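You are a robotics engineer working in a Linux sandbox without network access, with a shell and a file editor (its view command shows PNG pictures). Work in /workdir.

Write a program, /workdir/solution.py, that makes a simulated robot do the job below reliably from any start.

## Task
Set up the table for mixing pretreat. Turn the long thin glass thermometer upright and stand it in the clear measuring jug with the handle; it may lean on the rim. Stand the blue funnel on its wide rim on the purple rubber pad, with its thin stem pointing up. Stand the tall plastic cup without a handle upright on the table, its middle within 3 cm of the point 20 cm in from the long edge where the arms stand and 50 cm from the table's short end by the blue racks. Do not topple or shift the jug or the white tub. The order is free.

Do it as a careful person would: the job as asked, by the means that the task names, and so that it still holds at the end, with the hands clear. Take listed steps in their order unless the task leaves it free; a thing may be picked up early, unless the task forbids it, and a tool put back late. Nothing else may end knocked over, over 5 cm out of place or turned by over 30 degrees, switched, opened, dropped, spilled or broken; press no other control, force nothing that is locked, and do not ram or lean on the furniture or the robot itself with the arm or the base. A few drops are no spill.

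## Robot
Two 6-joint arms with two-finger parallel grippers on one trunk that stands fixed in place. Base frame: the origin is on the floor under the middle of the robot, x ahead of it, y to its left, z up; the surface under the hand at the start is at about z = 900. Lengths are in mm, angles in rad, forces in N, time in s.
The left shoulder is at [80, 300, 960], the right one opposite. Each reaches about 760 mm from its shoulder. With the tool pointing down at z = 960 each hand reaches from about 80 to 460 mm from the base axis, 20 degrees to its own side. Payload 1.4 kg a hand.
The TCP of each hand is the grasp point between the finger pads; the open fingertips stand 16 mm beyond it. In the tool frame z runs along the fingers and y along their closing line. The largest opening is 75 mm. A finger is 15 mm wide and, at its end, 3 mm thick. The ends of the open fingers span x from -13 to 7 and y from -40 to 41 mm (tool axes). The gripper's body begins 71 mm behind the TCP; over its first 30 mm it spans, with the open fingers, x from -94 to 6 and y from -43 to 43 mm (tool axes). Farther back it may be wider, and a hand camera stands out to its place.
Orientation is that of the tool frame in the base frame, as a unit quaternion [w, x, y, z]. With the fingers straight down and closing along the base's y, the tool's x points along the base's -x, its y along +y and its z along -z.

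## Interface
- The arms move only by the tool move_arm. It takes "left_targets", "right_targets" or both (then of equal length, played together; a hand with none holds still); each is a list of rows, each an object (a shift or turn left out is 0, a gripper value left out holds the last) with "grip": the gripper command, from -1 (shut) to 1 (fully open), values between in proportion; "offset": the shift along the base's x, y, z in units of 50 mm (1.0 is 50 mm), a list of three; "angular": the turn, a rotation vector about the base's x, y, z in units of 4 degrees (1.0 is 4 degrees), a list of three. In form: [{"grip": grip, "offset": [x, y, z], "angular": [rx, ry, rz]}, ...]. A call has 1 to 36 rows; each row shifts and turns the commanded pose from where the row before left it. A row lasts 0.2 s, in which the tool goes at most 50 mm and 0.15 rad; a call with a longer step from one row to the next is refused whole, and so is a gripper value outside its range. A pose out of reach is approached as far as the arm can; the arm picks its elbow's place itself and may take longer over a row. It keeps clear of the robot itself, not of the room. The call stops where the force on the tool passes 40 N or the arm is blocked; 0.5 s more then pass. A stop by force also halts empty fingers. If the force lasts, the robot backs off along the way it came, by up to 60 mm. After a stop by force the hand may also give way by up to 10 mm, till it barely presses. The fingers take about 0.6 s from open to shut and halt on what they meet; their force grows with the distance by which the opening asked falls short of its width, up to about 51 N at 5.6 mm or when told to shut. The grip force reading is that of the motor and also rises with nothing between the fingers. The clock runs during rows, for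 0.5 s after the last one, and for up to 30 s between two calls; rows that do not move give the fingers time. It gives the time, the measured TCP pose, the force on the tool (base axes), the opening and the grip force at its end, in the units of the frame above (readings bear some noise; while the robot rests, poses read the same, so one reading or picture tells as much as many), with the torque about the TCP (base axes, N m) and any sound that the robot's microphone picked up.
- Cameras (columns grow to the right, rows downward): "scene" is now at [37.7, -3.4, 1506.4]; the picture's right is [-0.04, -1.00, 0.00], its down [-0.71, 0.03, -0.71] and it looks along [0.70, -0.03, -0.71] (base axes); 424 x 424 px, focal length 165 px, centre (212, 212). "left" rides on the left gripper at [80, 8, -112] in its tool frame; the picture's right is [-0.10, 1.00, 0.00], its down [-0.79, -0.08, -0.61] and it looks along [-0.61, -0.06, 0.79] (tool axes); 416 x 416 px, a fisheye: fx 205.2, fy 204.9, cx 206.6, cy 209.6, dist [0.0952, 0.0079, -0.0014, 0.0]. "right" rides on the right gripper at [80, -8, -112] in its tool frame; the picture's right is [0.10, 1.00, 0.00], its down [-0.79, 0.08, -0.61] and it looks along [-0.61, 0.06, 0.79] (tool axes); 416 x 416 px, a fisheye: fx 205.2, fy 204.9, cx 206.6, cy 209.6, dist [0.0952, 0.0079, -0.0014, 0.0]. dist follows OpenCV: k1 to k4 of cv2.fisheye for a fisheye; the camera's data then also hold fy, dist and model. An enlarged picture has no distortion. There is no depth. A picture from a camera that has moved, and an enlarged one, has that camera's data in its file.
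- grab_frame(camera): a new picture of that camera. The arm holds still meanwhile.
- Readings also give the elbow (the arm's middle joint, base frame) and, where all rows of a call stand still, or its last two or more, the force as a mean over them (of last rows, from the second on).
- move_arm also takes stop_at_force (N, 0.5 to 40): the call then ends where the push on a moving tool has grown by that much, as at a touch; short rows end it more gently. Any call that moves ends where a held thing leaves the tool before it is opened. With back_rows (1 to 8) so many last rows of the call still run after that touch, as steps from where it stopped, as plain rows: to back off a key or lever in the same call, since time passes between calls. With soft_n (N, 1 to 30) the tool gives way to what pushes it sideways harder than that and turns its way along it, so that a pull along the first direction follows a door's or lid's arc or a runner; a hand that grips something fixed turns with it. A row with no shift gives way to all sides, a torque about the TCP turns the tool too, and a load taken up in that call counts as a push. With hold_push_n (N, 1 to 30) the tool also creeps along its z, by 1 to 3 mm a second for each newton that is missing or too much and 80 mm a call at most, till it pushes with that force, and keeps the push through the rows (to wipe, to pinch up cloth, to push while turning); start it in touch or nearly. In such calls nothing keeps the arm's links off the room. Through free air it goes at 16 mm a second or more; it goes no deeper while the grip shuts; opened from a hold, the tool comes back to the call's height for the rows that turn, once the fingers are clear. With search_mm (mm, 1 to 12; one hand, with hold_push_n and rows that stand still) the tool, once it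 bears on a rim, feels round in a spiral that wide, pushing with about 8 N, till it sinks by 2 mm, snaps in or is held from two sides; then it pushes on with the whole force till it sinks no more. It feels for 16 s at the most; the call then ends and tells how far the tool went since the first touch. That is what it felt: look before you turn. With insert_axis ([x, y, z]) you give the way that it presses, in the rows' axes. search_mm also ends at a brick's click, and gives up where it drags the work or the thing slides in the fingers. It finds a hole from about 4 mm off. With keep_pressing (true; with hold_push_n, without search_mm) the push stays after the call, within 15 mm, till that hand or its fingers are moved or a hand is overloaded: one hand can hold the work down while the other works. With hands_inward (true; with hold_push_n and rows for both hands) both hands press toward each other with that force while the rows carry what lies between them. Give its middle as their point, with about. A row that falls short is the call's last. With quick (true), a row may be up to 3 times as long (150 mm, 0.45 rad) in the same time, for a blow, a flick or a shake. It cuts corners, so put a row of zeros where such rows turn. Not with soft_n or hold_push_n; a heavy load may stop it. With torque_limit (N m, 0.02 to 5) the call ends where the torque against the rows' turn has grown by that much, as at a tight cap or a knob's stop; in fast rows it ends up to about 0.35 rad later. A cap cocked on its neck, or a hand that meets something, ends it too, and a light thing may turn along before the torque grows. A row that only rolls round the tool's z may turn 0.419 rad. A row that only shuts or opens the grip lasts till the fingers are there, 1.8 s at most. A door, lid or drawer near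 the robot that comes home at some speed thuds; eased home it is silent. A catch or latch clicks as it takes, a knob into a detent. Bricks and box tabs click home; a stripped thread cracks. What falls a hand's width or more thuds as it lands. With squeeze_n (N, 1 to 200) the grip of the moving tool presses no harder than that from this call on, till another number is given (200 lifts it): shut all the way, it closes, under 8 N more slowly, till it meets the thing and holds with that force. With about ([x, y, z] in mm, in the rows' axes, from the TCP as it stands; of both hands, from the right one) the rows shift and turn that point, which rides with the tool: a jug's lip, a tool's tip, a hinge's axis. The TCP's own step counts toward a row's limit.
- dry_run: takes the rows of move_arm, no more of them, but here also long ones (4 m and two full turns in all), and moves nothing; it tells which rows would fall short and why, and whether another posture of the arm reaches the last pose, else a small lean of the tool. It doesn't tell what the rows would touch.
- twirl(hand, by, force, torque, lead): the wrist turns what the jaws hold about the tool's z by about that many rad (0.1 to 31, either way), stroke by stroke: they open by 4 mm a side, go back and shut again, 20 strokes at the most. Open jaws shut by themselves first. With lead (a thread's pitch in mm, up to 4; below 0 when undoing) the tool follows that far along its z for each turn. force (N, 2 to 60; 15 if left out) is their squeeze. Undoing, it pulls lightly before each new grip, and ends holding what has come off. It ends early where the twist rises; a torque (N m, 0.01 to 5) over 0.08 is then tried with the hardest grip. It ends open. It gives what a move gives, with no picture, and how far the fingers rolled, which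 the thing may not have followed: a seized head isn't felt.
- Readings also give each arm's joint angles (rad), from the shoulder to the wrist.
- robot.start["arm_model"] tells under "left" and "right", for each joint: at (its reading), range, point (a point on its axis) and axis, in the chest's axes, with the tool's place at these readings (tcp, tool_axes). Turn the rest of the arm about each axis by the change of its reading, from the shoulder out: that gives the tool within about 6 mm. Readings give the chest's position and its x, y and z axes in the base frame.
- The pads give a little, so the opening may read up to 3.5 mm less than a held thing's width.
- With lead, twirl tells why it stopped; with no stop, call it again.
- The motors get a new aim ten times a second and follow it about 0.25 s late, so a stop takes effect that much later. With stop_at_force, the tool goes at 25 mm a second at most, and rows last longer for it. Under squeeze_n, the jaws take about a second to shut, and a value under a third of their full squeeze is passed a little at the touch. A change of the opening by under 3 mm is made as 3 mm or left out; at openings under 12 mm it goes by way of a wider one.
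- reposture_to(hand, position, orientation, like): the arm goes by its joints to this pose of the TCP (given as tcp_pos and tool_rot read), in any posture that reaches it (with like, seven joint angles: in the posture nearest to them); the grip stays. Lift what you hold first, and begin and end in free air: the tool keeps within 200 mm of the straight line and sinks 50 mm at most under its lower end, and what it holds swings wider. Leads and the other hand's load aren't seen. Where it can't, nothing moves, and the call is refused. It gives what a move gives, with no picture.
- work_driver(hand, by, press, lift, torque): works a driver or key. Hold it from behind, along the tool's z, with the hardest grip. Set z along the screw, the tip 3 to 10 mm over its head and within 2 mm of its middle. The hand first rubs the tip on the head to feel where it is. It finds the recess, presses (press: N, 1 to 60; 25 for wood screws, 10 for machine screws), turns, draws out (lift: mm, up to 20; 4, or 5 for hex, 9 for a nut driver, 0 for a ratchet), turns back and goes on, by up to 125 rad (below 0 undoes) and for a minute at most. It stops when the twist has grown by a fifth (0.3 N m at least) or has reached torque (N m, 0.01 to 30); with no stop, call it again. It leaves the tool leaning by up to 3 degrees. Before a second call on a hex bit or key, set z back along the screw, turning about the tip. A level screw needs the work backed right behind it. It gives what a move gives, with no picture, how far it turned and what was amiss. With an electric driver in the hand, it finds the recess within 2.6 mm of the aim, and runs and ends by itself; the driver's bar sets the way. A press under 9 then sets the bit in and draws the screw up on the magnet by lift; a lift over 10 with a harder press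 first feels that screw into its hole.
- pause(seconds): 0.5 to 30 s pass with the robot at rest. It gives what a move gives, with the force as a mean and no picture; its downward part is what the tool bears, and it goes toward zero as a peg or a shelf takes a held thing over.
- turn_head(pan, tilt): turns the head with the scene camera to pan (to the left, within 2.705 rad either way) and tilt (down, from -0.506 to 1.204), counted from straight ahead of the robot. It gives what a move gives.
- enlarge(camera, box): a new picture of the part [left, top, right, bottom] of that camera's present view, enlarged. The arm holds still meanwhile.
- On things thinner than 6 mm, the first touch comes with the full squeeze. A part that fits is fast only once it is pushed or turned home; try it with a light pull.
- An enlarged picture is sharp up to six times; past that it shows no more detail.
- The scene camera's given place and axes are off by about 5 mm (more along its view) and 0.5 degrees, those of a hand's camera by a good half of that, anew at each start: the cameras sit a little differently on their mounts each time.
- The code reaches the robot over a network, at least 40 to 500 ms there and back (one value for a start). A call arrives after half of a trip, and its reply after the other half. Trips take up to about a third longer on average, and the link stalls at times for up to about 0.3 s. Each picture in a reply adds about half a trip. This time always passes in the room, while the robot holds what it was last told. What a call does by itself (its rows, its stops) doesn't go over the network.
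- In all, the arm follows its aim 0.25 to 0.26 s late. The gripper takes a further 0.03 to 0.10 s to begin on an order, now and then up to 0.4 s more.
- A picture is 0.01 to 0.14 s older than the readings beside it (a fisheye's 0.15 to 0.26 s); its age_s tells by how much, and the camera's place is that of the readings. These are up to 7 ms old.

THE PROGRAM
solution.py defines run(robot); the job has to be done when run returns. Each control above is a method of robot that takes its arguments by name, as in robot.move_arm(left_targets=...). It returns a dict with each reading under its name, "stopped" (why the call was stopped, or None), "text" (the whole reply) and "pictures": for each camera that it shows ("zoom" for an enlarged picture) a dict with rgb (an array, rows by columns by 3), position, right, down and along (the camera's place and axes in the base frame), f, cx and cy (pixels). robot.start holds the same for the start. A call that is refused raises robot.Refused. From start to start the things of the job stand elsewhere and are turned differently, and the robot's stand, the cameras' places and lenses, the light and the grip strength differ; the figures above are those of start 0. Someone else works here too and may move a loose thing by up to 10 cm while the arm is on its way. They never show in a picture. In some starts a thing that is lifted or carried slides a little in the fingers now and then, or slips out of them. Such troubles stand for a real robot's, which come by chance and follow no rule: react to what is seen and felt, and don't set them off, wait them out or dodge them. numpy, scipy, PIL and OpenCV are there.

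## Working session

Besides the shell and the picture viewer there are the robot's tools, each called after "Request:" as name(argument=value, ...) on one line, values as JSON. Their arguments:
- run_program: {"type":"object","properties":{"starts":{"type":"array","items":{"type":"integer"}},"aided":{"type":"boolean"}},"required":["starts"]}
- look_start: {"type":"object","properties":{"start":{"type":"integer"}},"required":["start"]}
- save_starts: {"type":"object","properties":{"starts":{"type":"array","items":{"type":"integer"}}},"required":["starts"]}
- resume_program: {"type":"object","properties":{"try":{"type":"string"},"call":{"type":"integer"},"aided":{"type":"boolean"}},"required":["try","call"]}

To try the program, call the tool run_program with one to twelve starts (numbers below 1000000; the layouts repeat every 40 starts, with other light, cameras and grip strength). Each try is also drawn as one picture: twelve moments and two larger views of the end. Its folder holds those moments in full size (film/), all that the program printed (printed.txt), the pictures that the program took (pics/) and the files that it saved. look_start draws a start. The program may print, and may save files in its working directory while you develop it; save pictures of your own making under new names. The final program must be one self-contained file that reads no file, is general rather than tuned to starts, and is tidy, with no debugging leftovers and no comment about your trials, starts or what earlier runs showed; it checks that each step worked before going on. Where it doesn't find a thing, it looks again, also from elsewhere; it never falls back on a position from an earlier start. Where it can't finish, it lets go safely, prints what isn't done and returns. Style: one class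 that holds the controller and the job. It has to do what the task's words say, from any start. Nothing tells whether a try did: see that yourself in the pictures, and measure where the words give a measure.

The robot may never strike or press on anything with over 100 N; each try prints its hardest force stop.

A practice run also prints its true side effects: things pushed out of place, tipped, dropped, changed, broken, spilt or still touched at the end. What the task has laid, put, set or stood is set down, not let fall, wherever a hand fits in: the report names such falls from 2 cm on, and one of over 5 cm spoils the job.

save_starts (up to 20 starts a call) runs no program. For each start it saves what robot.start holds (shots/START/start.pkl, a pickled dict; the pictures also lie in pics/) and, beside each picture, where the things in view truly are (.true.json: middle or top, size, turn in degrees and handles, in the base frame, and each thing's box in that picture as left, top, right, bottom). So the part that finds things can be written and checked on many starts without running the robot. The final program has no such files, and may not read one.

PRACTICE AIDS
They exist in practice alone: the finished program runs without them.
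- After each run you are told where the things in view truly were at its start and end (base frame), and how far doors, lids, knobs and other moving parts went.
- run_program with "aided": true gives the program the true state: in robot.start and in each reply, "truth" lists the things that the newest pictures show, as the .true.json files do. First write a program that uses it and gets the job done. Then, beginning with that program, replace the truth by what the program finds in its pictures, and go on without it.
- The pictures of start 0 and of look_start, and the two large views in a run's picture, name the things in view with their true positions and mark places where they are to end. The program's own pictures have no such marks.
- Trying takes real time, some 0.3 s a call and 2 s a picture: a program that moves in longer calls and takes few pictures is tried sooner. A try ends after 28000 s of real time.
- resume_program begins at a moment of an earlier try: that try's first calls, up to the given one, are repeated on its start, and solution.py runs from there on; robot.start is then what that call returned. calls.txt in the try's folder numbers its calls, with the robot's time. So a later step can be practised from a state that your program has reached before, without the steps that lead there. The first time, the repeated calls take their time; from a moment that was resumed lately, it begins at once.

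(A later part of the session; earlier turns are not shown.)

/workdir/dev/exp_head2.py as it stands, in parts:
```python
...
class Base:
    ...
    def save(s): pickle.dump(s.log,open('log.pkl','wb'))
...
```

Request:
run_program(starts=[6000,6001,6002,6003,6004,6005,6006,6007,6008,6009,6010,6011])

```text
start 6000: the program ran to its end; ended at 250 s after 143 calls; force stops 0; side effects: none; picture: runs/058_start6000/film.png
truly, at the start (base frame, mm): lab thermometer middle [449.0, -94.0, 905.0], turned -45.0 degrees; measuring jug middle [621.0, -336.0, 972.0], turned -3.0 degrees; funnel middle [686.0, -15.0, 962.0], turned -116.0 degrees; rubber pad middle [500.0, 301.0, 906.0], turned 146.0 degrees; plastic cup middle [677.0, 376.0, 970.0], turned -126.0 degrees; white table far end top [680.0, -20.0, 900.0], turned 0.0 degrees; white ink tub middle [963.0, 170.0, 954.0], turned -148.0 degrees; sleeve hoop middle [427.0, -604.0, 989.0], turned -16.0 degrees; sleeve hoop middle [443.0, -610.0, 974.0], turned 0.0 degrees; bar clamp middle [322.0, -804.0, 791.0], turned 0.0 degrees; sleeve platen middle [473.0, -809.0, 941.0], turned 0.0 degrees
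truly, at the end (base frame, mm): lab thermometer middle [543.0, -332.0, 1052.0], turned 172.0 degrees; measuring jug middle [621.0, -336.0, 972.0], turned -3.0 degrees; funnel middle [503.0, 285.0, 974.0], turned -78.0 degrees; rubber pad middle [500.0, 301.0, 906.0], turned 146.0 degrees; plastic cup middle [508.0, -9.0, 970.0], turned -164.0 degrees; white table far end top [680.0, -20.0, 900.0], turned 0.0 degrees; white ink tub middle [963.0, 170.0, 954.0], turned -148.0 degrees; sleeve hoop middle [427.0, -604.0, 989.0], turned -16.0 degrees; bar clamp middle [322.0, -804.0, 791.0], turned 0.0 degrees; sleeve hoop middle [443.0, -610.0, 974.0], turned 0.0 degrees
truly, parts that move: second cuff lock turns from 0 (shut) to 100 (open) degrees: -1 at the start, -1 to -1 on the way, -1 at the end
Moving the rod: the right arm stopped: stopped in row 6 (right hand): the held thing left the tool; the commanded pose is now the measured one
The table is set.

start 6001: the program ran to its end; ended at 199 s after 114 calls; force stops 0; side effects: none; picture: runs/058_start6001/film.png
truly, at the start (base frame, mm): lab thermometer middle [433.0, -57.0, 905.0], turned -91.0 degrees; measuring jug middle [575.0, -323.0, 972.0], turned -55.0 degrees; funnel middle [743.0, 10.0, 962.0], turned 103.0 degrees; rubber pad middle [491.0, 287.0, 906.0], turned -82.0 degrees; plastic cup middle [678.0, 287.0, 970.0], turned 92.0 degrees; white table far end top [780.0, -120.0, 900.0], turned 0.0 degrees; white ink tub middle [951.0, 19.0, 954.0], turned 156.0 degrees
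truly, at the end (base frame, mm): lab thermometer middle [516.0, -313.0, 1053.0], turned -178.0 degrees; measuring jug middle [575.0, -323.0, 972.0], turned -55.0 degrees; funnel middle [482.0, 290.0, 974.0], turned 129.0 degrees; rubber pad middle [491.0, 287.0, 906.0], turned -82.0 degrees; plastic cup middle [598.0, -102.0, 970.0], turned 43.0 degrees; white table far end top [780.0, -120.0, 900.0], turned 0.0 degrees; white ink tub middle [951.0, 19.0, 954.0], turned 156.0 degrees
The table is set.

start 6002: the program ran to its end; ended at 577 s after 280 calls; force stops 0; side effects: none; picture: runs/058_start6002/film.png
truly, at the start (base frame, mm): lab thermometer middle [666.0, -251.0, 905.0], turned 178.0 degrees; measuring jug middle [452.0, -507.0, 972.0], turned -53.0 degrees; funnel middle [681.0, -100.0, 962.0], turned 97.0 degrees; rubber pad middle [541.0, 85.0, 906.0], turned 104.0 degrees; plastic cup middle [815.0, 185.0, 970.0], turned 56.0 degrees; white table far end top [680.0, -220.0, 900.0], turned 0.0 degrees; white ink tub middle [920.0, -127.0, 954.0], turned 86.0 degrees; sleeve hoop middle [427.0, -804.0, 989.0], turned -16.0 degrees; sleeve hoop middle [443.0, -810.0, 974.0], turned 0.0 degrees
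truly, at the end (base frame, mm): lab thermometer middle [391.0, -496.0, 1053.0], turned -170.0 degrees; measuring jug middle [452.0, -507.0, 972.0], turned -53.0 degrees; funnel middle [531.0, 88.0, 974.0], turned 140.0 degrees; rubber pad middle [541.0, 85.0, 906.0], turned 104.0 degrees; plastic cup middle [516.0, -209.0, 970.0], turned -24.0 degrees; white table far end top [680.0, -220.0, 900.0], turned 0.0 degrees; white ink tub middle [920.0, -127.0, 954.0], turned 86.0 degrees
Moving the rod: the right arm stopped: stopped in row 1 (right hand): the held thing left the tool; the commanded pose is now the measured one
The table is set.

start 6003: the program ran to its end; ended at 220 s after 118 calls; force stops 0; side effects: none; picture: runs/058_start6003/film.png
truly, at the start (base frame, mm): lab thermometer middle [425.0, 23.0, 905.0], turned 78.0 degrees; measuring jug middle [374.0, -219.0, 972.0], turned 7.0 degrees; funnel middle [583.0, 103.0, 962.0], turned 93.0 degrees; rubber pad middle [425.0, 329.0, 906.0], turned -111.0 degrees; plastic cup middle [669.0, 311.0, 970.0], turned -103.0 degrees; white table far end top [680.0, 80.0, 900.0], turned 0.0 degrees; white ink tub middle [803.0, 178.0, 954.0], turned 50.0 degrees; sleeve hoop middle [427.0, -504.0, 989.0], turned -16.0 degrees; sleeve hoop middle [443.0, -510.0, 974.0], turned 0.0 degrees; bar clamp middle [322.0, -704.0, 791.0], turned 0.0 degrees; sleeve platen middle [473.0, -709.0, 941.0], turned 0.0 degrees; clamp jaw middle [259.0, -704.0, 774.0], slid to 0.5 (shut 0.0, open -105.0)
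truly, at the end (base frame, mm): lab thermometer middle [326.0, -183.0, 1053.0], turned 136.0 degrees; measuring jug middle [374.0, -219.0, 972.0], turned 7.0 degrees; funnel middle [422.0, 336.0, 974.0], turned 114.0 degrees; rubber pad middle [425.0, 329.0, 906.0], turned -111.0 degrees; plastic cup middle [500.0, 91.0, 970.0], turned -118.0 degrees; white ink tub middle [803.0, 178.0, 954.0], turned 50.0 degrees; bar clamp middle [322.0, -704.0, 791.0], turned 0.0 degrees; sleeve hoop middle [427.0, -504.0, 989.0], turned -16.0 degrees; sleeve hoop middle [443.0, -510.0, 974.0], turned 0.0 degrees
truly, parts that move: clamp jaw slides from 0 (shut) to -105 (open) mm: 0.5 at the start, 0.5 to 0.5 on the way, 0.5 at the end
The table is set.

start 6004: the program ran to its end; ended at 348 s after 177 calls; force stops 0; side effects: none; picture: runs/058_start6004/film.png
truly, at the start (base frame, mm): lab thermometer middle [401.0, 24.0, 905.0], turned -41.0 degrees; measuring jug middle [418.0, -301.0, 972.0], turned 174.0 degrees; funnel middle [724.0, 66.0, 962.0], turned -31.0 degrees; rubber pad middle [550.0, 225.0, 906.0], turned -104.0 degrees; plastic cup middle [717.0, 353.0, 970.0], turned -21.0 degrees; white table far end top [680.0, -20.0, 900.0], turned 0.0 degrees; white ink tub middle [800.0, 221.0, 954.0], turned 170.0 degrees; sleeve hoop middle [427.0, -604.0, 989.0], turned -16.0 degrees; sleeve hoop middle [443.0, -610.0, 974.0], turned 0.0 degrees; bar clamp middle [322.0, -804.0, 791.0], turned 0.0 degrees; sleeve platen middle [473.0, -809.0, 941.0], turned 0.0 degrees
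truly, at the end (base frame, mm): lab thermometer middle [398.0, -264.0, 1053.0], turned 127.0 degrees; measuring jug middle [418.0, -301.0, 972.0], turned 174.0 degrees; funnel middle [552.0, 220.0, 974.0], turned -21.0 degrees; rubber pad middle [550.0, 225.0, 906.0], turned -104.0 degrees; plastic cup middle [511.0, 0.0, 970.0], turned -56.0 degrees; white table far end top [680.0, -20.0, 900.0], turned 0.0 degrees; white ink tub middle [800.0, 221.0, 954.0], turned 170.0 degrees; sleeve hoop middle [427.0, -604.0, 989.0], turned -16.0 degrees; sleeve hoop middle [443.0, -610.0, 974.0], turned 0.0 degrees; bar clamp middle [322.0, -804.0, 791.0], turned 0.0 degrees
Moving the rod: the right hand does not see the rod where it was
Moving the rod: the right arm stopped: stopped in row 15 (right hand): the held thing left the tool; the commanded pose is now the measured one
The table is set.

start 6005: the program ran to its end; ended at 252 s after 145 calls; force stops 0; side effects: none; picture: runs/058_start6005/film.png
truly, at the start (base frame, mm): lab thermometer middle [418.0, -108.0, 905.0], turned 126.0 degrees; measuring jug middle [482.0, -472.0, 972.0], turned -61.0 degrees; funnel middle [616.0, -36.0, 962.0], turned 59.0 degrees; rubber pad middle [471.0, 150.0, 906.0], turned -93.0 degrees; plastic cup middle [651.0, 136.0, 970.0], turned -76.0 degrees; white table far end top [730.0, -270.0, 900.0], turned 0.0 degrees; white ink tub middle [823.0, 131.0, 954.0], turned -24.0 degrees
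truly, at the end (base frame, mm): lab thermometer middle [435.0, -421.0, 1053.0], turned 139.0 degrees; measuring jug middle [482.0, -472.0, 972.0], turned -61.0 degrees; funnel middle [473.0, 172.0, 974.0], turned 85.0 degrees; rubber pad middle [471.0, 150.0, 906.0], turned -93.0 degrees; plastic cup middle [564.0, -243.0, 970.0], turned -102.0 degrees; white ink tub middle [823.0, 131.0, 954.0], turned -24.0 degrees
The table is set.

start 6006: the program ran to its end; ended at 267 s after 151 calls; force stops 0; side effects: none; picture: runs/058_start6006/film.png
truly, at the start (base frame, mm): lab thermometer middle [596.0, -27.0, 905.0], turned 74.0 degrees; measuring jug middle [588.0, -383.0, 972.0], turned 30.0 degrees; funnel middle [749.0, -37.0, 962.0], turned -91.0 degrees; rubber pad middle [523.0, 258.0, 906.0], turned -151.0 degrees; plastic cup middle [692.0, 328.0, 970.0], turned -132.0 degrees; white table far end top [830.0, -70.0, 900.0], turned 0.0 degrees; white ink tub middle [991.0, 206.0, 954.0], turned 52.0 degrees; sleeve hoop middle [577.0, -654.0, 989.0], turned -16.0 degrees; sleeve hoop middle [593.0, -660.0, 974.0], turned 0.0 degrees
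truly, at the end (base frame, mm): lab thermometer middle [522.0, -393.0, 1053.0], turned -174.0 degrees; measuring jug middle [588.0, -383.0, 972.0], turned 30.0 degrees; funnel middle [520.0, 250.0, 974.0], turned -72.0 degrees; rubber pad middle [523.0, 258.0, 906.0], turned -151.0 degrees; plastic cup middle [663.0, -53.0, 970.0], turned -163.0 degrees; white table far end top [830.0, -70.0, 900.0], turned 0.0 degrees; white ink tub middle [991.0, 206.0, 954.0], turned 52.0 degrees
The table is set.

start 6007: the program ran to its end; ended at 436 s after 205 calls; force stops 0; side effects: none; picture: runs/058_start6007/film.png
truly, at the start (base frame, mm): lab thermometer middle [446.0, 36.0, 905.0], turned 100.0 degrees; measuring jug middle [455.0, -291.0, 972.0], turned 15.0 degrees; funnel middle [656.0, -71.0, 962.0], turned 132.0 degrees; rubber pad middle [453.0, 295.0, 906.0], turned -178.0 degrees; plastic cup middle [612.0, 260.0, 970.0], turned -65.0 degrees; white table far end top [730.0, 30.0, 900.0], turned 0.0 degrees; white ink tub middle [846.0, 202.0, 954.0], turned -139.0 degrees; sleeve hoop middle [477.0, -554.0, 989.0], turned -16.0 degrees; sleeve hoop middle [493.0, -560.0, 974.0], turned 0.0 degrees; bar clamp middle [372.0, -754.0, 791.0], turned 0.0 degrees; clamp jaw middle [309.0, -754.0, 774.0], slid to 0.5 (shut 0.0, open -105.0); clamp trigger middle [237.0, -754.0, 691.0], turned to -0.0 degrees (shut 0.0, open 24.0); sleeve platen middle [523.0, -759.0, 941.0], turned 0.0 degrees
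truly, at the end (base frame, mm): lab thermometer middle [403.0, -332.0, 1053.0], turned -128.0 degrees; measuring jug middle [455.0, -291.0, 972.0], turned 15.0 degrees; funnel middle [443.0, 292.0, 974.0], turned 165.0 degrees; rubber pad middle [453.0, 295.0, 906.0], turned -179.0 degrees; plastic cup middle [556.0, 44.0, 970.0], turned -85.0 degrees; white table far end top [730.0, 30.0, 900.0], turned 0.0 degrees; white ink tub middle [846.0, 202.0, 954.0], turned -139.0 degrees; bar clamp middle [372.0, -754.0, 791.0], turned 0.0 degrees; sleeve hoop middle [477.0, -554.0, 989.0], turned -16.0 degrees
truly, parts that move: clamp jaw slides from 0 (shut) to -105 (open) mm: 0.5 at the start, 0.5 to 0.5 on the way, 0.5 at the end; clamp trigger turns from 0 (shut) to 24 (open) degrees: -0 at the start, -0 to -0 on the way, -0 at the end
Moving the rod: the right hand does not see the rod where it was
The table is set.

start 6008: the program ran to its end; ended at 203 s after 114 calls; force stops 0; side effects: none; picture: runs/058_start6008/film.png
truly, at the start (base frame, mm): lab thermometer middle [436.0, 44.0, 905.0], turned -96.0 degrees; measuring jug middle [476.0, -279.0, 972.0], turned 24.0 degrees; funnel middle [592.0, 67.0, 962.0], turned -132.0 degrees; rubber pad middle [468.0, 299.0, 906.0], turned -88.0 degrees; plastic cup middle [691.0, 306.0, 970.0], turned -5.0 degrees; white table far end top [680.0, -20.0, 900.0], turned 0.0 degrees; white ink tub middle [826.0, 200.0, 954.0], turned 177.0 degrees; sleeve hoop middle [427.0, -604.0, 989.0], turned -16.0 degrees; sleeve hoop middle [443.0, -610.0, 974.0], turned 0.0 degrees; bar clamp middle [322.0, -804.0, 791.0], turned 0.0 degrees; sleeve platen middle [473.0, -809.0, 941.0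], turned 0.0 degrees
truly, at the end (base frame, mm): lab thermometer middle [426.0, -248.0, 1053.0], turned 135.0 degrees; measuring jug middle [476.0, -279.0, 972.0], turned 24.0 degrees; funnel middle [468.0, 283.0, 974.0], turned -106.0 degrees; rubber pad middle [468.0, 299.0, 906.0], turned -88.0 degrees; plastic cup middle [509.0, -2.0, 970.0], turned -36.0 degrees; white table far end top [680.0, -20.0, 900.0], turned 0.0 degrees; white ink tub middle [826.0, 200.0, 954.0], turned 177.0 degrees; sleeve hoop middle [427.0, -604.0, 989.0], turned -16.0 degrees; bar clamp middle [322.0, -804.0, 791.0], turned 0.0 degrees; sleeve hoop middle [443.0, -610.0, 974.0], turned 0.0 degrees
The table is set.

start 6009: the program ran to its end; ended at 330 s after 163 calls; force stops 0; side effects: none; picture: runs/058_start6009/film.png
truly, at the start (base frame, mm): lab thermometer middle [470.0, 1.0, 905.0], turned -102.0 degrees; measuring jug middle [481.0, -322.0, 972.0], turned -30.0 degrees; funnel middle [599.0, 7.0, 962.0], turned 96.0 degrees; rubber pad middle [501.0, 227.0, 906.0], turned 18.0 degrees; plastic cup middle [715.0, 173.0, 970.0], turned -13.0 degrees; white table far end top [730.0, -170.0, 900.0], turned 0.0 degrees; white ink tub middle [933.0, 44.0, 954.0], turned 141.0 degrees
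truly, at the end (base frame, mm): lab thermometer middle [415.0, -316.0, 1053.0], turned -175.0 degrees; measuring jug middle [481.0, -322.0, 972.0], turned -29.0 degrees; funnel middle [495.0, 228.0, 974.0], turned 119.0 degrees; rubber pad middle [501.0, 227.0, 906.0], turned 18.0 degrees; plastic cup middle [562.0, -151.0, 970.0], turned -41.0 degrees; white table far end top [730.0, -170.0, 900.0], turned 0.0 degrees; white ink tub middle [933.0, 44.0, 954.0], turned 141.0 degrees
Moving the rod: the right arm stopped: stopped in row 11 (right hand): the held thing left the tool; the commanded pose is now the measured one
The table is set.

start 6010: the program ran to its end; ended at 237 s after 125 calls; force stops 0; side effects: none; picture: runs/058_start6010/film.png
truly, at the start (base frame, mm): lab thermometer middle [523.0, -5.0, 905.0], turned -102.0 degrees; measuring jug middle [549.0, -348.0, 972.0], turned 50.0 degrees; funnel middle [680.0, 41.0, 962.0], turned -13.0 degrees; rubber pad middle [542.0, 270.0, 906.0], turned 46.0 degrees; plastic cup middle [697.0, 187.0, 970.0], turned -107.0 degrees; white table far end top [830.0, -70.0, 900.0], turned 0.0 degrees; white ink tub middle [955.0, 176.0, 954.0], turned 102.0 degrees
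truly, at the end (base frame, mm): lab thermometer middle [505.0, -380.0, 1028.0], turned -162.0 degrees; measuring jug middle [549.0, -348.0, 972.0], turned 50.0 degrees; funnel middle [551.0, 264.0, 974.0], turned 8.0 degrees; rubber pad middle [542.0, 270.0, 906.0], turned 46.0 degrees; plastic cup middle [647.0, -62.0, 970.0], turned -147.0 degrees; white ink tub middle [955.0, 176.0, 954.0], turned 102.0 degrees
The table is set.

start 6011: the program ran to its end; ended at 249 s after 144 calls; force stops 0; side effects: none; picture: runs/058_start6011/film.png
truly, at the start (base frame, mm): lab thermometer middle [431.0, 5.0, 905.0], turned 88.0 degrees; measuring jug middle [377.0, -337.0, 972.0], turned 18.0 degrees; funnel middle [597.0, -20.0, 962.0], turned 96.0 degrees; rubber pad middle [397.0, 258.0, 906.0], turned 79.0 degrees; plastic cup middle [643.0, 285.0, 970.0], turned -94.0 degrees; white table far end top [680.0, -20.0, 900.0], turned 0.0 degrees; white ink tub middle [687.0, 140.0, 954.0], turned 62.0 degrees; sleeve hoop middle [427.0, -604.0, 989.0], turned -16.0 degrees; sleeve hoop middle [443.0, -610.0, 974.0], turned 0.0 degrees; bar clamp middle [322.0, -804.0, 791.0], turned 0.0 degrees; sleeve platen middle [473.0, -809.0, 941.0], turned 0.0 degrees
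truly, at the end (base frame, mm): lab thermometer middle [404.0, -309.0, 1052.0], turned 24.0 degrees; measuring jug middle [377.0, -337.0, 972.0], turned 18.0 degrees; funnel middle [394.0, 260.0, 974.0], turned 119.0 degrees; rubber pad middle [397.0, 258.0, 906.0], turned 79.0 degrees; plastic cup middle [499.0, -16.0, 970.0], turned -134.0 degrees; white table far end top [680.0, -20.0, 900.0], turned 0.0 degrees; white ink tub middle [687.0, 140.0, 954.0], turned 62.0 degrees; sleeve hoop middle [427.0, -604.0, 989.0], turned -16.0 degrees; bar clamp middle [322.0, -804.0, 791.0], turned 0.0 degrees; sleeve hoop middle [443.0, -610.0, 974.0], turned 0.0 degrees
The table is set.
```

Request:
run_program(starts=[6012,6013,6014,6015,6016,6017,6018,6019,6020,6021,6022,6023])

```text
start 6012: the program ran to its end; ended at 296 s after 136 calls; force stops 0; side effects: none; picture: runs/059_start6012/film.png
truly, at the start (base frame, mm): lab thermometer middle [422.0, -136.0, 905.0], turned -40.0 degrees; measuring jug middle [415.0, -332.0, 972.0], turned -178.0 degrees; funnel middle [721.0, -90.0, 962.0], turned -22.0 degrees; rubber pad middle [381.0, 121.0, 906.0], turned 3.0 degrees; plastic cup middle [620.0, 261.0, 970.0], turned -94.0 degrees; white table far end top [680.0, -20.0, 900.0], turned 0.0 degrees; white ink tub middle [815.0, 134.0, 954.0], turned -163.0 degrees; sleeve hoop middle [427.0, -604.0, 989.0], turned -16.0 degrees; sleeve hoop middle [443.0, -610.0, 974.0], turned 0.0 degrees; bar clamp middle [322.0, -804.0, 791.0], turned 0.0 degrees; sleeve platen middle [473.0, -809.0, 941.0], turned 0.0 degrees
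truly, at the end (base frame, mm): lab thermometer middle [392.0, -368.0, 1053.0], turned -133.0 degrees; measuring jug middle [415.0, -333.0, 972.0], turned -180.0 degrees; funnel middle [388.0, 128.0, 974.0], turned 10.0 degrees; rubber pad middle [381.0, 121.0, 906.0], turned 3.0 degrees; plastic cup middle [497.0, -13.0, 970.0], turned -124.0 degrees; white ink tub middle [815.0, 134.0, 954.0], turned -163.0 degrees; sleeve hoop middle [427.0, -604.0, 989.0], turned -16.0 degrees; bar clamp middle [322.0, -804.0, 791.0], turned 0.0 degrees; sleeve hoop middle [443.0, -610.0, 974.0], turned 0.0 degrees
The table is set.

start 6013: the program ran to its end; ended at 360 s after 197 calls; force stops 0; side effects: none; picture: runs/059_start6013/film.png
truly, at the start (base frame, mm): lab thermometer middle [532.0, -48.0, 905.0], turned -99.0 degrees; measuring jug middle [392.0, -288.0, 972.0], turned -65.0 degrees; funnel middle [670.0, 63.0, 962.0], turned 118.0 degrees; rubber pad middle [469.0, 284.0, 906.0], turned -12.0 degrees; plastic cup middle [718.0, 253.0, 970.0], turned -66.0 degrees; white table far end top [680.0, -20.0, 900.0], turned 0.0 degrees; white ink tub middle [860.0, 177.0, 954.0], turned -11.0 degrees; sleeve hoop middle [427.0, -604.0, 989.0], turned -16.0 degrees; sleeve hoop middle [443.0, -610.0, 974.0], turned 0.0 degrees; bar clamp middle [322.0, -804.0, 791.0], turned 0.0 degrees; sleeve platen middle [473.0, -809.0, 941.0], turned 0.0 degrees; clamp jaw middle [259.0, -804.0, 774.0], slid to 0.5 (shut 0.0, open -105.0)
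truly, at the end (base frame, mm): lab thermometer middle [345.0, -239.0, 1053.0], turned 139.0 degrees; measuring jug middle [392.0, -288.0, 972.0], turned -65.0 degrees; funnel middle [464.0, 288.0, 974.0], turned 133.0 degrees; rubber pad middle [469.0, 284.0, 906.0], turned -12.0 degrees; plastic cup middle [504.0, -10.0, 970.0], turned -111.0 degrees; white ink tub middle [860.0, 177.0, 954.0], turned -11.0 degrees; sleeve hoop middle [427.0, -604.0, 989.0], turned -16.0 degrees; bar clamp middle [322.0, -804.0, 791.0], turned 0.0 degrees; sleeve hoop middle [443.0, -610.0, 974.0], turned 0.0 degrees
truly, parts that move: clamp jaw slides from 0 (shut) to -105 (open) mm: 0.5 at the start, 0.5 to 0.5 on the way, 0.5 at the end
Moving the rod: the thermometer is not between the fingers
Moving the rod: the right arm stopped: stopped in row 6 (right hand): the held thing left the tool; the commanded pose is now the measured one
The table is set.

start 6014: the program ran to its end; ended at 202 s after 117 calls; force stops 0; side effects: none; picture: runs/059_start6014/film.png
truly, at the start (base frame, mm): lab thermometer middle [345.0, -148.0, 905.0], turned -109.0 degrees; measuring jug middle [491.0, -447.0, 972.0], turned 162.0 degrees; funnel middle [729.0, -138.0, 962.0], turned -30.0 degrees; rubber pad middle [476.0, 43.0, 906.0], turned 86.0 degrees; plastic cup middle [684.0, 185.0, 970.0], turned -180.0 degrees; white table far end top [680.0, -120.0, 900.0], turned 0.0 degrees; white ink tub middle [838.0, 19.0, 954.0], turned -173.0 degrees; sleeve hoop middle [427.0, -704.0, 989.0], turned -16.0 degrees; sleeve hoop middle [443.0, -710.0, 974.0], turned 0.0 degrees; bar clamp middle [322.0, -904.0, 791.0], turned 0.0 degrees
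truly, at the end (base frame, mm): lab thermometer middle [465.0, -419.0, 1053.0], turned 143.0 degrees; measuring jug middle [491.0, -447.0, 972.0], turned 162.0 degrees; funnel middle [481.0, 45.0, 974.0], turned -5.0 degrees; rubber pad middle [476.0, 43.0, 906.0], turned 86.0 degrees; plastic cup middle [506.0, -105.0, 970.0], turned 149.0 degrees; white table far end top [680.0, -120.0, 900.0], turned 0.0 degrees; white ink tub middle [838.0, 19.0, 954.0], turned -173.0 degrees; sleeve hoop middle [427.0, -704.0, 989.0], turned -16.0 degrees; sleeve hoop middle [443.0, -710.0, 974.0], turned 0.0 degrees
The table is set.

start 6015: the program ran to its end; ended at 401 s after 166 calls; force stops 0; side effects: none; picture: runs/059_start6015/film.png
truly, at the start (base frame, mm): lab thermometer middle [469.0, 17.0, 905.0], turned -121.0 degrees; measuring jug middle [655.0, -335.0, 972.0], turned 70.0 degrees; funnel middle [788.0, -82.0, 962.0], turned 58.0 degrees; rubber pad middle [579.0, 265.0, 906.0], turned 39.0 degrees; plastic cup middle [746.0, 116.0, 970.0], turned 175.0 degrees; white table far end top [680.0, -120.0, 900.0], turned 0.0 degrees; white ink tub middle [1025.0, -9.0, 954.0], turned 68.0 degrees; sleeve hoop middle [427.0, -704.0, 989.0], turned -16.0 degrees; sleeve hoop middle [443.0, -710.0, 974.0], turned 0.0 degrees
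truly, at the end (base frame, mm): lab thermometer middle [598.0, -349.0, 1053.0], turned -174.0 degrees; measuring jug middle [655.0, -335.0, 972.0], turned 70.0 degrees; funnel middle [575.0, 272.0, 974.0], turned 93.0 degrees; rubber pad middle [579.0, 265.0, 906.0], turned 39.0 degrees; plastic cup middle [508.0, -115.0, 970.0], turned 81.0 degrees; white table far end top [680.0, -120.0, 900.0], turned 0.0 degrees; white ink tub middle [1025.0, -9.0, 954.0], turned 68.0 degrees; sleeve hoop middle [427.0, -704.0, 989.0], turned -16.0 degrees; sleeve hoop middle [443.0, -710.0, 974.0], turned 0.0 degrees
truly, parts that move: second cuff lock turns from 0 (shut) to 100 (open) degrees: -1 at the start, -1 to -1 on the way, -1 at the end
Moving the rod: the right hand does not see the rod where it was
The table is set.

start 6016: the program ran to its end; ended at 363 s after 205 calls; force stops 0; side effects: none; picture: runs/059_start6016/film.png
truly, at the start (base frame, mm): lab thermometer middle [464.0, -49.0, 905.0], turned -117.0 degrees; measuring jug middle [450.0, -296.0, 972.0], turned -180.0 degrees; funnel middle [653.0, 25.0, 962.0], turned -43.0 degrees; rubber pad middle [605.0, 318.0, 906.0], turned -25.0 degrees; plastic cup middle [797.0, 249.0, 970.0], turned 58.0 degrees; white table far end top [730.0, 30.0, 900.0], turned 0.0 degrees; white ink tub middle [869.0, 26.0, 954.0], turned 74.0 degrees; sleeve hoop middle [477.0, -554.0, 989.0], turned -16.0 degrees; sleeve hoop middle [493.0, -560.0, 974.0], turned 0.0 degrees; bar clamp middle [372.0, -754.0, 791.0], turned 0.0 degrees; clamp jaw middle [309.0, -754.0, 774.0], slid to 0.5 (shut 0.0, open -105.0); clamp trigger middle [237.0, -754.0, 691.0], turned to -0.0 degrees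 (shut 0.0, open 24.0); sleeve platen middle [523.0, -759.0, 941.0], turned 0.0 degrees
truly, at the end (base frame, mm): lab thermometer middle [413.0, -299.0, 1053.0], turned -176.0 degrees; measuring jug middle [450.0, -296.0, 972.0], turned -180.0 degrees; funnel middle [620.0, 310.0, 974.0], turned -18.0 degrees; rubber pad middle [605.0, 318.0, 906.0], turned -25.0 degrees; plastic cup middle [556.0, 41.0, 970.0], turned 91.0 degrees; white table far end top [730.0, 30.0, 900.0], turned 0.0 degrees; white ink tub middle [869.0, 26.0, 954.0], turned 74.0 degrees; bar clamp middle [372.0, -754.0, 791.0], turned 0.0 degrees
truly, parts that move: clamp jaw slides from 0 (shut) to -105 (open) mm: 0.5 at the start, 0.5 to 0.5 on the way, 0.5 at the end; clamp trigger turns from 0 (shut) to 24 (open) degrees: -0 at the start, -0 to -0 on the way, -0 at the end
The table is set.

start 6017: the program ran to its end; ended at 362 s after 194 calls; force stops 0; side effects: none; picture: runs/059_start6017/film.png
truly, at the start (base frame, mm): lab thermometer middle [507.0, -211.0, 905.0], turned 78.0 degrees; measuring jug middle [693.0, -313.0, 972.0], turned 112.0 degrees; funnel middle [710.0, -85.0, 962.0], turned 41.0 degrees; rubber pad middle [640.0, 201.0, 906.0], turned -94.0 degrees; plastic cup middle [797.0, 100.0, 970.0], turned 0.0 degrees; white table far end top [730.0, -170.0, 900.0], turned 0.0 degrees; white ink tub middle [1040.0, -100.0, 954.0], turned -23.0 degrees
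truly, at the end (base frame, mm): lab thermometer middle [647.0, -327.0, 1053.0], turned 179.0 degrees; measuring jug middle [693.0, -313.0, 972.0], turned 113.0 degrees; funnel middle [646.0, 205.0, 974.0], turned 66.0 degrees; rubber pad middle [640.0, 201.0, 906.0], turned -94.0 degrees; plastic cup middle [555.0, -154.0, 970.0], turned 8.0 degrees; white table far end top [730.0, -170.0, 900.0], turned 0.0 degrees; white ink tub middle [1040.0, -100.0, 954.0], turned -23.0 degrees
The table is set.

start 6018: the program ran to its end; ended at 237 s after 144 calls; force stops 0; side effects: none; picture: runs/059_start6018/film.png
truly, at the start (base frame, mm): lab thermometer middle [420.0, -6.0, 905.0], turned 32.0 degrees; measuring jug middle [437.0, -333.0, 972.0], turned 174.0 degrees; funnel middle [667.0, -29.0, 962.0], turned 85.0 degrees; rubber pad middle [436.0, 292.0, 906.0], turned 65.0 degrees; plastic cup middle [628.0, 327.0, 970.0], turned 3.0 degrees; white ink tub middle [729.0, 126.0, 954.0], turned 112.0 degrees; sleeve hoop middle [427.0, -604.0, 989.0], turned -16.0 degrees; sleeve hoop middle [443.0, -610.0, 974.0], turned 0.0 degrees; bar clamp middle [322.0, -804.0, 791.0], turned 0.0 degrees; sleeve platen middle [473.0, -809.0, 941.0], turned 0.0 degrees
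truly, at the end (base frame, mm): lab thermometer middle [415.0, -371.0, 1053.0], turned -140.0 degrees; measuring jug middle [437.0, -333.0, 972.0], turned 174.0 degrees; funnel middle [430.0, 296.0, 974.0], turned 115.0 degrees; rubber pad middle [436.0, 292.0, 906.0], turned 65.0 degrees; plastic cup middle [499.0, -5.0, 970.0], turned -33.0 degrees; white table far end top [680.0, -20.0, 900.0], turned 0.0 degrees; white ink tub middle [729.0, 126.0, 954.0], turned 112.0 degrees; sleeve hoop middle [427.0, -604.0, 989.0], turned -16.0 degrees; bar clamp middle [322.0, -804.0, 791.0], turned 0.0 degrees; sleeve hoop middle [443.0, -610.0, 974.0], turned 0.0 degrees
truly, parts that move: second cuff lock turns from 0 (shut) to 100 (open) degrees: -1 at the start, -1 to -1 on the way, -1 at the end
The table is set.

start 6019: the program ran to its end; ended at 844 s after 607 calls; force stops 0; side effects: none; picture: runs/059_start6019/film.png
truly, at the start (base frame, mm): lab thermometer middle [474.0, -21.0, 905.0], turned 128.0 degrees; measuring jug middle [509.0, -260.0, 972.0], turned -157.0 degrees; funnel middle [705.0, -36.0, 962.0], turned 38.0 degrees; rubber pad middle [527.0, 326.0, 906.0], turned -84.0 degrees; plastic cup middle [780.0, 225.0, 970.0], turned 175.0 degrees; white table far end top [780.0, -20.0, 900.0], turned 0.0 degrees; white ink tub middle [937.0, 76.0, 954.0], turned 176.0 degrees; sleeve hoop middle [527.0, -604.0, 989.0], turned -16.0 degrees; sleeve hoop middle [543.0, -610.0, 974.0], turned 0.0 degrees
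truly, at the end (base frame, mm): lab thermometer middle [452.0, -158.0, 905.0], turned 155.0 degrees; measuring jug middle [509.0, -260.0, 972.0], turned -157.0 degrees; funnel middle [525.0, 334.0, 974.0], turned 74.0 degrees; rubber pad middle [527.0, 326.0, 906.0], turned -84.0 degrees; plastic cup middle [598.0, -12.0, 970.0], turned 92.0 degrees; white ink tub middle [937.0, 76.0, 954.0], turned 176.0 degrees
Moving the rod: the thermometer does not come over the middle of the jug
While backing out: the right arm stopped: stopped in row 9 (right hand): the held thing left the tool; the commanded pose is now the measured one
Moving the rod: the fingers don't find the table
Moving the rod: the fingers don't find the table
Moving the rod: the fingers don't find the table
Moving the rod: the fingers don't find the table
Moving the rod: the fingers don't find the table
Moving the rod: the fingers don't find the table
Moving the rod: the fingers don't find the table
Moving the rod: the fingers don't find the table
Moving the rod: the fingers don't find the table
Moving the rod: the fingers don't find the table
Moving the rod: the fingers don't find the table
Not done: the thermometer does not stand in the jug

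start 6020: the program ran to its end; ended at 210 s after 119 calls; force stops 0; side effects: none; picture: runs/059_start6020/film.png
truly, at the start (base frame, mm): lab thermometer middle [470.0, -44.0, 905.0], turned 115.0 degrees; measuring jug middle [505.0, -457.0, 972.0], turned -134.0 degrees; funnel middle [647.0, -135.0, 962.0], turned -86.0 degrees; rubber pad middle [430.0, 204.0, 906.0], turned -112.0 degrees; plastic cup middle [714.0, 119.0, 970.0], turned -5.0 degrees; white table far end top [730.0, -170.0, 900.0], turned 0.0 degrees; white ink tub middle [886.0, 42.0, 954.0], turned 163.0 degrees
truly, at the end (base frame, mm): lab thermometer middle [463.0, -447.0, 1053.0], turned -173.0 degrees; measuring jug middle [505.0, -457.0, 972.0], turned -134.0 degrees; funnel middle [436.0, 202.0, 974.0], turned -45.0 degrees; rubber pad middle [430.0, 204.0, 906.0], turned -112.0 degrees; plastic cup middle [544.0, -158.0, 970.0], turned -17.0 degrees; white ink tub middle [886.0, 42.0, 954.0], turned 163.0 degrees
The table is set.

start 6021: the program ran to its end; ended at 212 s after 119 calls; force stops 0; side effects: none; picture: runs/059_start6021/film.png
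truly, at the start (base frame, mm): lab thermometer middle [442.0, -6.0, 905.0], turned 20.0 degrees; measuring jug middle [460.0, -264.0, 972.0], turned -32.0 degrees; funnel middle [605.0, 178.0, 962.0], turned 132.0 degrees; rubber pad middle [428.0, 306.0, 906.0], turned 85.0 degrees; plastic cup middle [689.0, 353.0, 970.0], turned 137.0 degrees; white table far end top [680.0, -70.0, 900.0], turned 0.0 degrees; white ink tub middle [776.0, 71.0, 954.0], turned -90.0 degrees; sleeve hoop middle [427.0, -654.0, 989.0], turned -16.0 degrees; sleeve hoop middle [443.0, -660.0, 974.0], turned 0.0 degrees; bar clamp middle [322.0, -854.0, 791.0], turned 0.0 degrees
truly, at the end (base frame, mm): lab thermometer middle [408.0, -216.0, 1052.0], turned 133.0 degrees; measuring jug middle [460.0, -264.0, 972.0], turned -32.0 degrees; funnel middle [422.0, 308.0, 974.0], turned 147.0 degrees; rubber pad middle [428.0, 306.0, 906.0], turned 85.0 degrees; plastic cup middle [508.0, -51.0, 970.0], turned 99.0 degrees; white table far end top [680.0, -70.0, 900.0], turned 0.0 degrees; white ink tub middle [776.0, 71.0, 954.0], turned -90.0 degrees; sleeve hoop middle [427.0, -654.0, 989.0], turned -16.0 degrees; sleeve hoop middle [443.0, -660.0, 974.0], turned 0.0 degrees; bar clamp middle [322.0, -854.0, 791.0], turned 0.0 degrees
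The table is set.

start 6022: the program ran to its end; ended at 453 s after 251 calls; force stops 0; side effects: none; picture: runs/059_start6022/film.png
truly, at the start (base frame, mm): lab thermometer middle [477.0, -67.0, 905.0], turned -118.0 degrees; measuring jug middle [547.0, -429.0, 972.0], turned -144.0 degrees; funnel middle [802.0, -131.0, 962.0], turned 79.0 degrees; rubber pad middle [477.0, 209.0, 906.0], turned -57.0 degrees; plastic cup middle [827.0, 170.0, 970.0], turned 42.0 degrees; white table far end top [780.0, -220.0, 900.0], turned 0.0 degrees; white ink tub middle [977.0, 41.0, 954.0], turned 60.0 degrees
truly, at the end (base frame, mm): lab thermometer middle [508.0, -422.0, 1053.0], turned -171.0 degrees; measuring jug middle [547.0, -429.0, 972.0], turned -144.0 degrees; funnel middle [468.0, 215.0, 974.0], turned 124.0 degrees; rubber pad middle [477.0, 209.0, 906.0], turned -57.0 degrees; plastic cup middle [599.0, -202.0, 970.0], turned 3.0 degrees; white ink tub middle [977.0, 41.0, 954.0], turned 60.0 degrees
Moving the rod: the right hand does not see the rod where it was
Moving the cup: the left arm stopped: stopped in row 6 (left hand): the held thing left the tool; the commanded pose is now the measured one
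The table is set.

start 6023: the program ran to its end; ended at 522 s after 243 calls; force stops 0; side effects: none; picture: runs/059_start6023/film.png
truly, at the start (base frame, mm): lab thermometer middle [437.0, -204.0, 905.0], turned -132.0 degrees; measuring jug middle [501.0, -494.0, 972.0], turned -5.0 degrees; funnel middle [830.0, -271.0, 962.0], turned 62.0 degrees; rubber pad middle [516.0, 132.0, 906.0], turned -90.0 degrees; plastic cup middle [796.0, 115.0, 970.0], turned 32.0 degrees; white table far end top [680.0, -220.0, 900.0], turned 0.0 degrees; white ink tub middle [1006.0, -31.0, 954.0], turned 98.0 degrees; sleeve hoop middle [427.0, -804.0, 989.0], turned -16.0 degrees; sleeve hoop middle [443.0, -810.0, 974.0], turned 0.0 degrees
truly, at the end (base frame, mm): lab thermometer middle [446.0, -481.0, 1027.0], turned 150.0 degrees; measuring jug middle [501.0, -494.0, 972.0], turned -5.0 degrees; funnel middle [516.0, 128.0, 974.0], turned 137.0 degrees; rubber pad middle [516.0, 132.0, 906.0], turned -90.0 degrees; plastic cup middle [504.0, -200.0, 970.0], turned 23.0 degrees; white table far end top [680.0, -220.0, 900.0], turned 0.0 degrees; white ink tub middle [1006.0, -31.0, 954.0], turned 98.0 degrees
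The table is set.
```

View /workdir/runs/059_start6019/film.png

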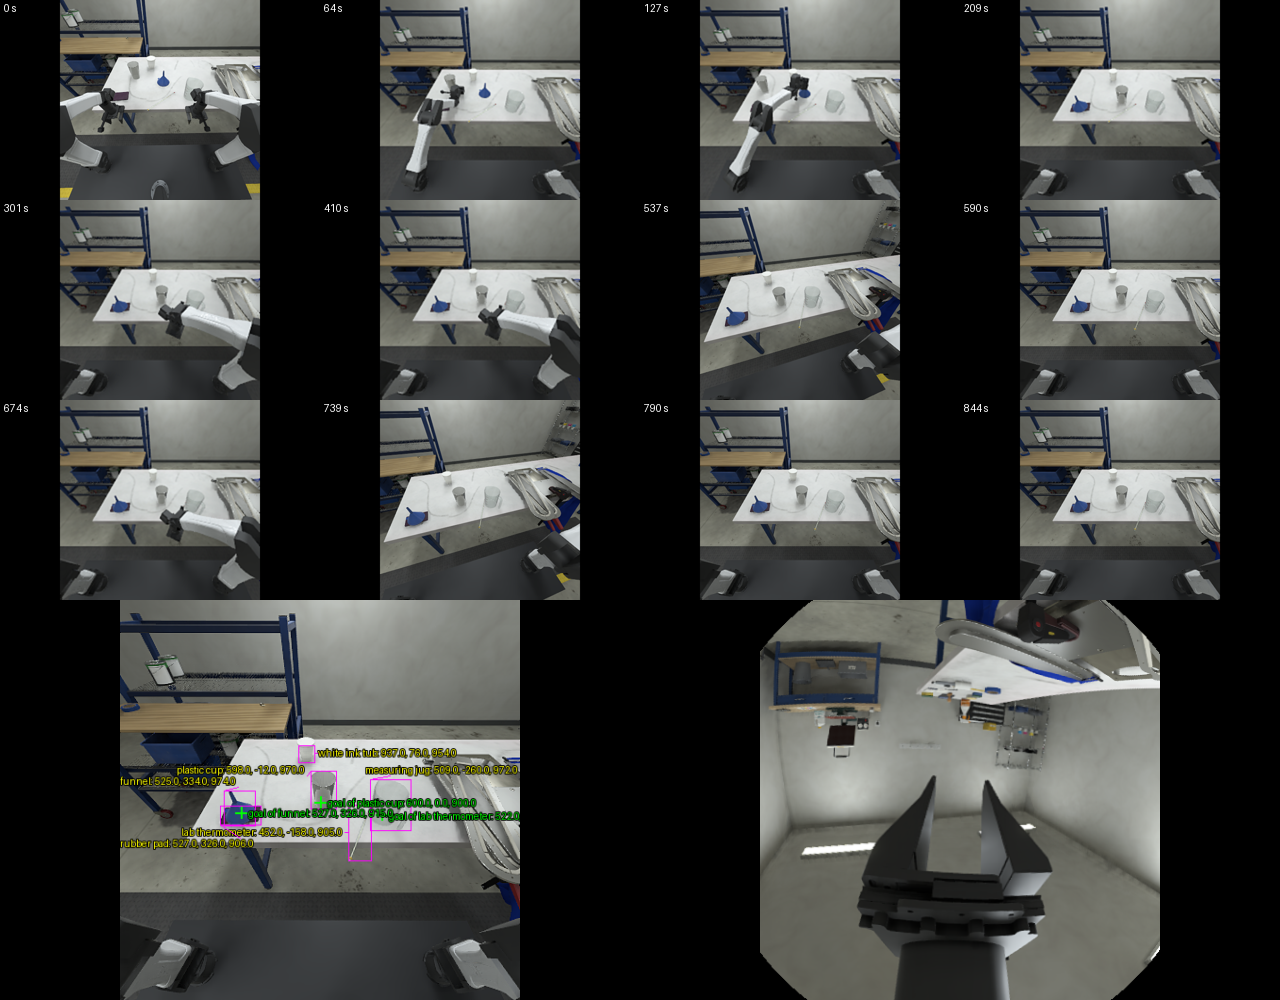

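```bash
cd /workdir && ls runs/059_start6019/pics/*.png | sed 's/.*\///; s/.png//' | tr '\n' ' ' | cut -c1-1100; echo; awk '$4!="move_arm"{printf "%s:%s:%s ", $1,$2,substr($4,1,3)}' runs/059_start6019/calls.txt | cut -c1-1500
```

```text
000_left 000_right 000_scene 012_scene 013_zoom 014_zoom 015_zoom 017_left 022_right 026_zoom 027_zoom 028_zoom 032_left 034_left 044_zoom 045_zoom 046_zoom 050_left 052_left 062_zoom 063_zoom 064_zoom 069_left 071_left 081_left 083_left 096_zoom 097_zoom 098_zoom 102_left 104_left 111_left 115_left 126_zoom 127_zoom 129_zoom 134_right 137_right 143_right 150_zoom 151_zoom 153_zoom 155_zoom 157_zoom 159_zoom 171_zoom 172_zoom 173_zoom 174_zoom 176_scene 177_zoom 179_scene 180_zoom 181_zoom 182_zoom 183_zoom 184_zoom 185_zoom 186_zoom 187_zoom 188_zoom 189_zoom 193_right 196_right 213_zoom 214_zoom 215_zoom 216_zoom 218_scene 219_zoom 221_scene 222_zoom 223_zoom 224_zoom 225_zoom 226_zoom 227_zoom 228_zoom 229_zoom 230_zoom 231_zoom 235_right 239_right 256_zoom 257_zoom 258_zoom 259_zoom 261_scene 262_zoom 264_scene 265_zoom 266_zoom 267_zoom 268_zoom 269_zoom 270_zoom 271_zoom 272_zoom 273_zoom 274_zoom 278_right 280_right 298_zoom 299_zoom 300_zoom 301_zoom 303_scene 304_zoom 306_scene 307_zoom 308_zoom 309_zoom 310_zoom 311_zoom 312_zoom 313_zoom 314_zoom 315_zoom 316_zoom 320_righ

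4:9.9:rep 8:20.1:rep 9:21.3:tur 10:21.4:gra 11:21.6:enl 12:21.8:enl 13:22.0:enl 15:26.1:gra 17:31.8:rep 19:35.8:gra 21:41.4:rep 22:41.6:enl 23:41.8:enl 24:42.0:enl 27:51.2:gra 29:55.1:gra 35:74.4:rep 36:74.5:enl 37:74.7:enl 38:74.9:enl 41:83.8:gra 43:87.6:gra 49:106.4:rep 50:106.5:enl 51:106.7:enl 52:106.9:enl 55:120.0:gra 57:122.5:gra 65:134.8:gra 67:139.9:gra 77:156.6:rep 78:156.7:enl 79:156.9:enl 80:157.0:enl 83:167.0:gra 85:169.5:gra 91:178.6:gra 94:189.8:gra 103:208.2:rep 104:208.3:enl 105:208.7:enl 106:208.8:enl 110:221.8:gra 113:224.3:gra 119:231.3:gra 124:249.6:enl 125:249.8:enl 127:251.1:enl 129:252.1:enl 131:253.2:enl 133:254.2:enl 142:279.5:rep 143:279.6:enl 144:279.8:enl 145:280.0:enl 146:281.5:enl 147:282.9:tur 148:283.1:gra 149:283.2:enl 150:284.6:tur 151:284.8:gra 152:284.9:enl 153:285.1:enl 154:285.3:enl 155:285.5:enl 156:285.7:enl 157:285.9:enl 158:286.1:enl 159:286.2:enl 160:286.4:enl 161:286.6:enl 165:299.7:gra 167:301.4:gra 182:330.2:rep 183:330.4:enl 184:330.6:enl 185:330.8:enl 186:332.2:enl 187:333.6:tur 188:333.7:gra 189:333.9:enl 190:335.3:tur 191:335.4:gra 192:335.6:enl 193:335.8:enl 194:336.0:enl 195:336.2:enl 196:336.4:enl 197:336.5:enl 198:336.7:enl 199:336.9:enl 200:337.1:enl 201:337.3:enl 205:351.9:gra 208:354.6:gra 223:382.9:rep 224:383.0:enl 225:383.2:enl 226:383.4:enl 227:385.1:enl 228:386.5:tur 229:386.7:gra 230:386.9:enl 231:388.2:tur 232:388.3:gra 233:388.5:enl 234:388.7:enl 235:388.9:enl 236:389.1:enl 237:389.2:enl 238:389.4:enl 239:389.6:
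```

```bash
cd /workdir && python3 - <<'E'
from PIL import Image
d='runs/059_start6019/pics/'
names=['143_right','151_zoom','153_zoom','155_zoom','159_zoom','196_right']
W=Image.new('RGB',(1440,960))
for k,n in enumerate(names): W.paste(Image.open(d+n+'.png').convert('RGB').resize((480,480)),(480*(k%3),480*(k//3)))
W.save('dev/v6019.png')
E
grep -n "def fit_marks" -B22 -A34 src/c_find.py; grep -n "def edge_gap" -A8 src/*.py; grep -l "does not come over" runs/0[4-5]*/printed.txt
```

```text
196-        return (bulb + collar) / 2 - way * (BULB_AT + COLLAR_AT) / 2, way
197-
198-    def find_standing_rod(self, view, jug):
199-        """The lower end of the thermometer and its direction, where its shaft runs from its collar into the jug."""
200-        floor = jug + [(x, y, 10) for x in range(-48, 49, 2) for y in range(-48, 49, 2) if np.hypot(x, y) < 49]
201-        best = MIN_MERIT['rod'], None
202-        for (_, pixels), side in itertools.product(self.patches(view, 'yellow')[:3], (-1, 1)):
203-            ray = self.ray(view, pixels.mean(0))
204-            nearest = (floor - view['eye']) @ ray
205-            spare = (COLLAR_AT - 5) ** 2 - np.sum((floor - view['eye']) ** 2, 1) + nearest ** 2
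206-            ways = self.unit(view['eye'] + np.outer(nearest + side * np.sqrt(np.maximum(spare, 0)), ray) - floor)
207-            fits = (spare > 0) & (ways[:, 2] > 0.75) & (np.hypot(*(floor + ways * 135 / ways[:, 2:] - jug).T[:2]) < 68)
208-            if fits.any():
209-                ends, ways = floor[fits, None], ways[fits, None]
210-                across = SHAFT_RADIUS * self.unit(np.cross(ways, view['eye'] - ends))
211-                axis = ends + np.arange(5, COLLAR_AT - 20, 5)[:, None] * ways
212-                points = np.hstack([axis + across, axis - across])
213-                merits = self.support(view, points, ways + 0 * points, 0.9)
214-                if merits.max() > best[0]:
215-                    best = merits.max(), (ends[merits.argmax(), 0], ways[merits.argmax(), 0])
216-        return best[1]
217-
218:    def fit_marks(self, view, marks, spread, doubt, bulb='red'):
219-        """Adjusts parameters till bulb and collar, which marks(x) gives, are where the picture shows them.
220-
221-        Looks up to about doubt mm from where they are expected. Returns the parameters, the independent ways in which
222-        they may still be off (one standard deviation in each row), and the colours that were seen.
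223-        """
224-        x, seen = np.zeros(len(spread)), {}
225-        for k, colour in enumerate((bulb, 'yellow')):
226-            expected = marks(x)[k]
227-            scale = view['focal'][0] / np.linalg.norm(expected - view['eye'])
228-            spots = [(min(strength / scale ** 2, 10), pixels.mean(0)) for strength, pixels in self.patches(view, colour)
229-                     if len(pixels) < (300, 700)[k] * scale ** 2]
230-            weights = [strength * np.exp(-2 * np.sum((at - self.project(view, expected)) ** 2) / (scale * doubt) ** 2)
231-                       for strength, at in spots]
232-            if spots and max(weights) > 1:
233-                seen[colour] = k, spots[np.argmax(weights)][1], scale
234-
235-        def misfit(x):
236-            pixels = self.project(view, marks(x * spread))
237-            return np.concatenate([x] + [(pixels[k] - at) / (1.5 * scale) for k, at, scale in seen.values()])
238-
239-        fit = least_squares(misfit, x)
240-        return fit.x * spread, np.linalg.cholesky(np.linalg.inv(fit.jac.T @ fit.jac)).T * spread, list(seen)
241-
src/c_find.py:7:    def edge_gap(self, points):
src/c_find.py-8-        """How far inside the free part of the table the points lie."""
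src/c_find.py-9-        x, y = (points - self.corner) @ self.inward, (points - self.corner) @ np.cross(self.inward, UP)
src/c_find.py-10-        return np.minimum(np.minimum(x, TABLE_DEPTH - x), np.minimum(y, WORK_LENGTH - y))
src/c_find.py-11-
src/c_find.py-12-    def table_edges(self, corner, inward):
src/c_find.py-13-        along = np.cross(inward, UP)
src/c_find.py-14-        far = corner + TABLE_DEPTH * inward
src/c_find.py-15-        return [self.segment(corner, corner + WORK_LENGTH * along, 12), self.segment(corner, far, 12),
runs/050_start4017/printed.txt
runs/053_start5016/printed.txt
runs/059_start6019/printed.txt
```

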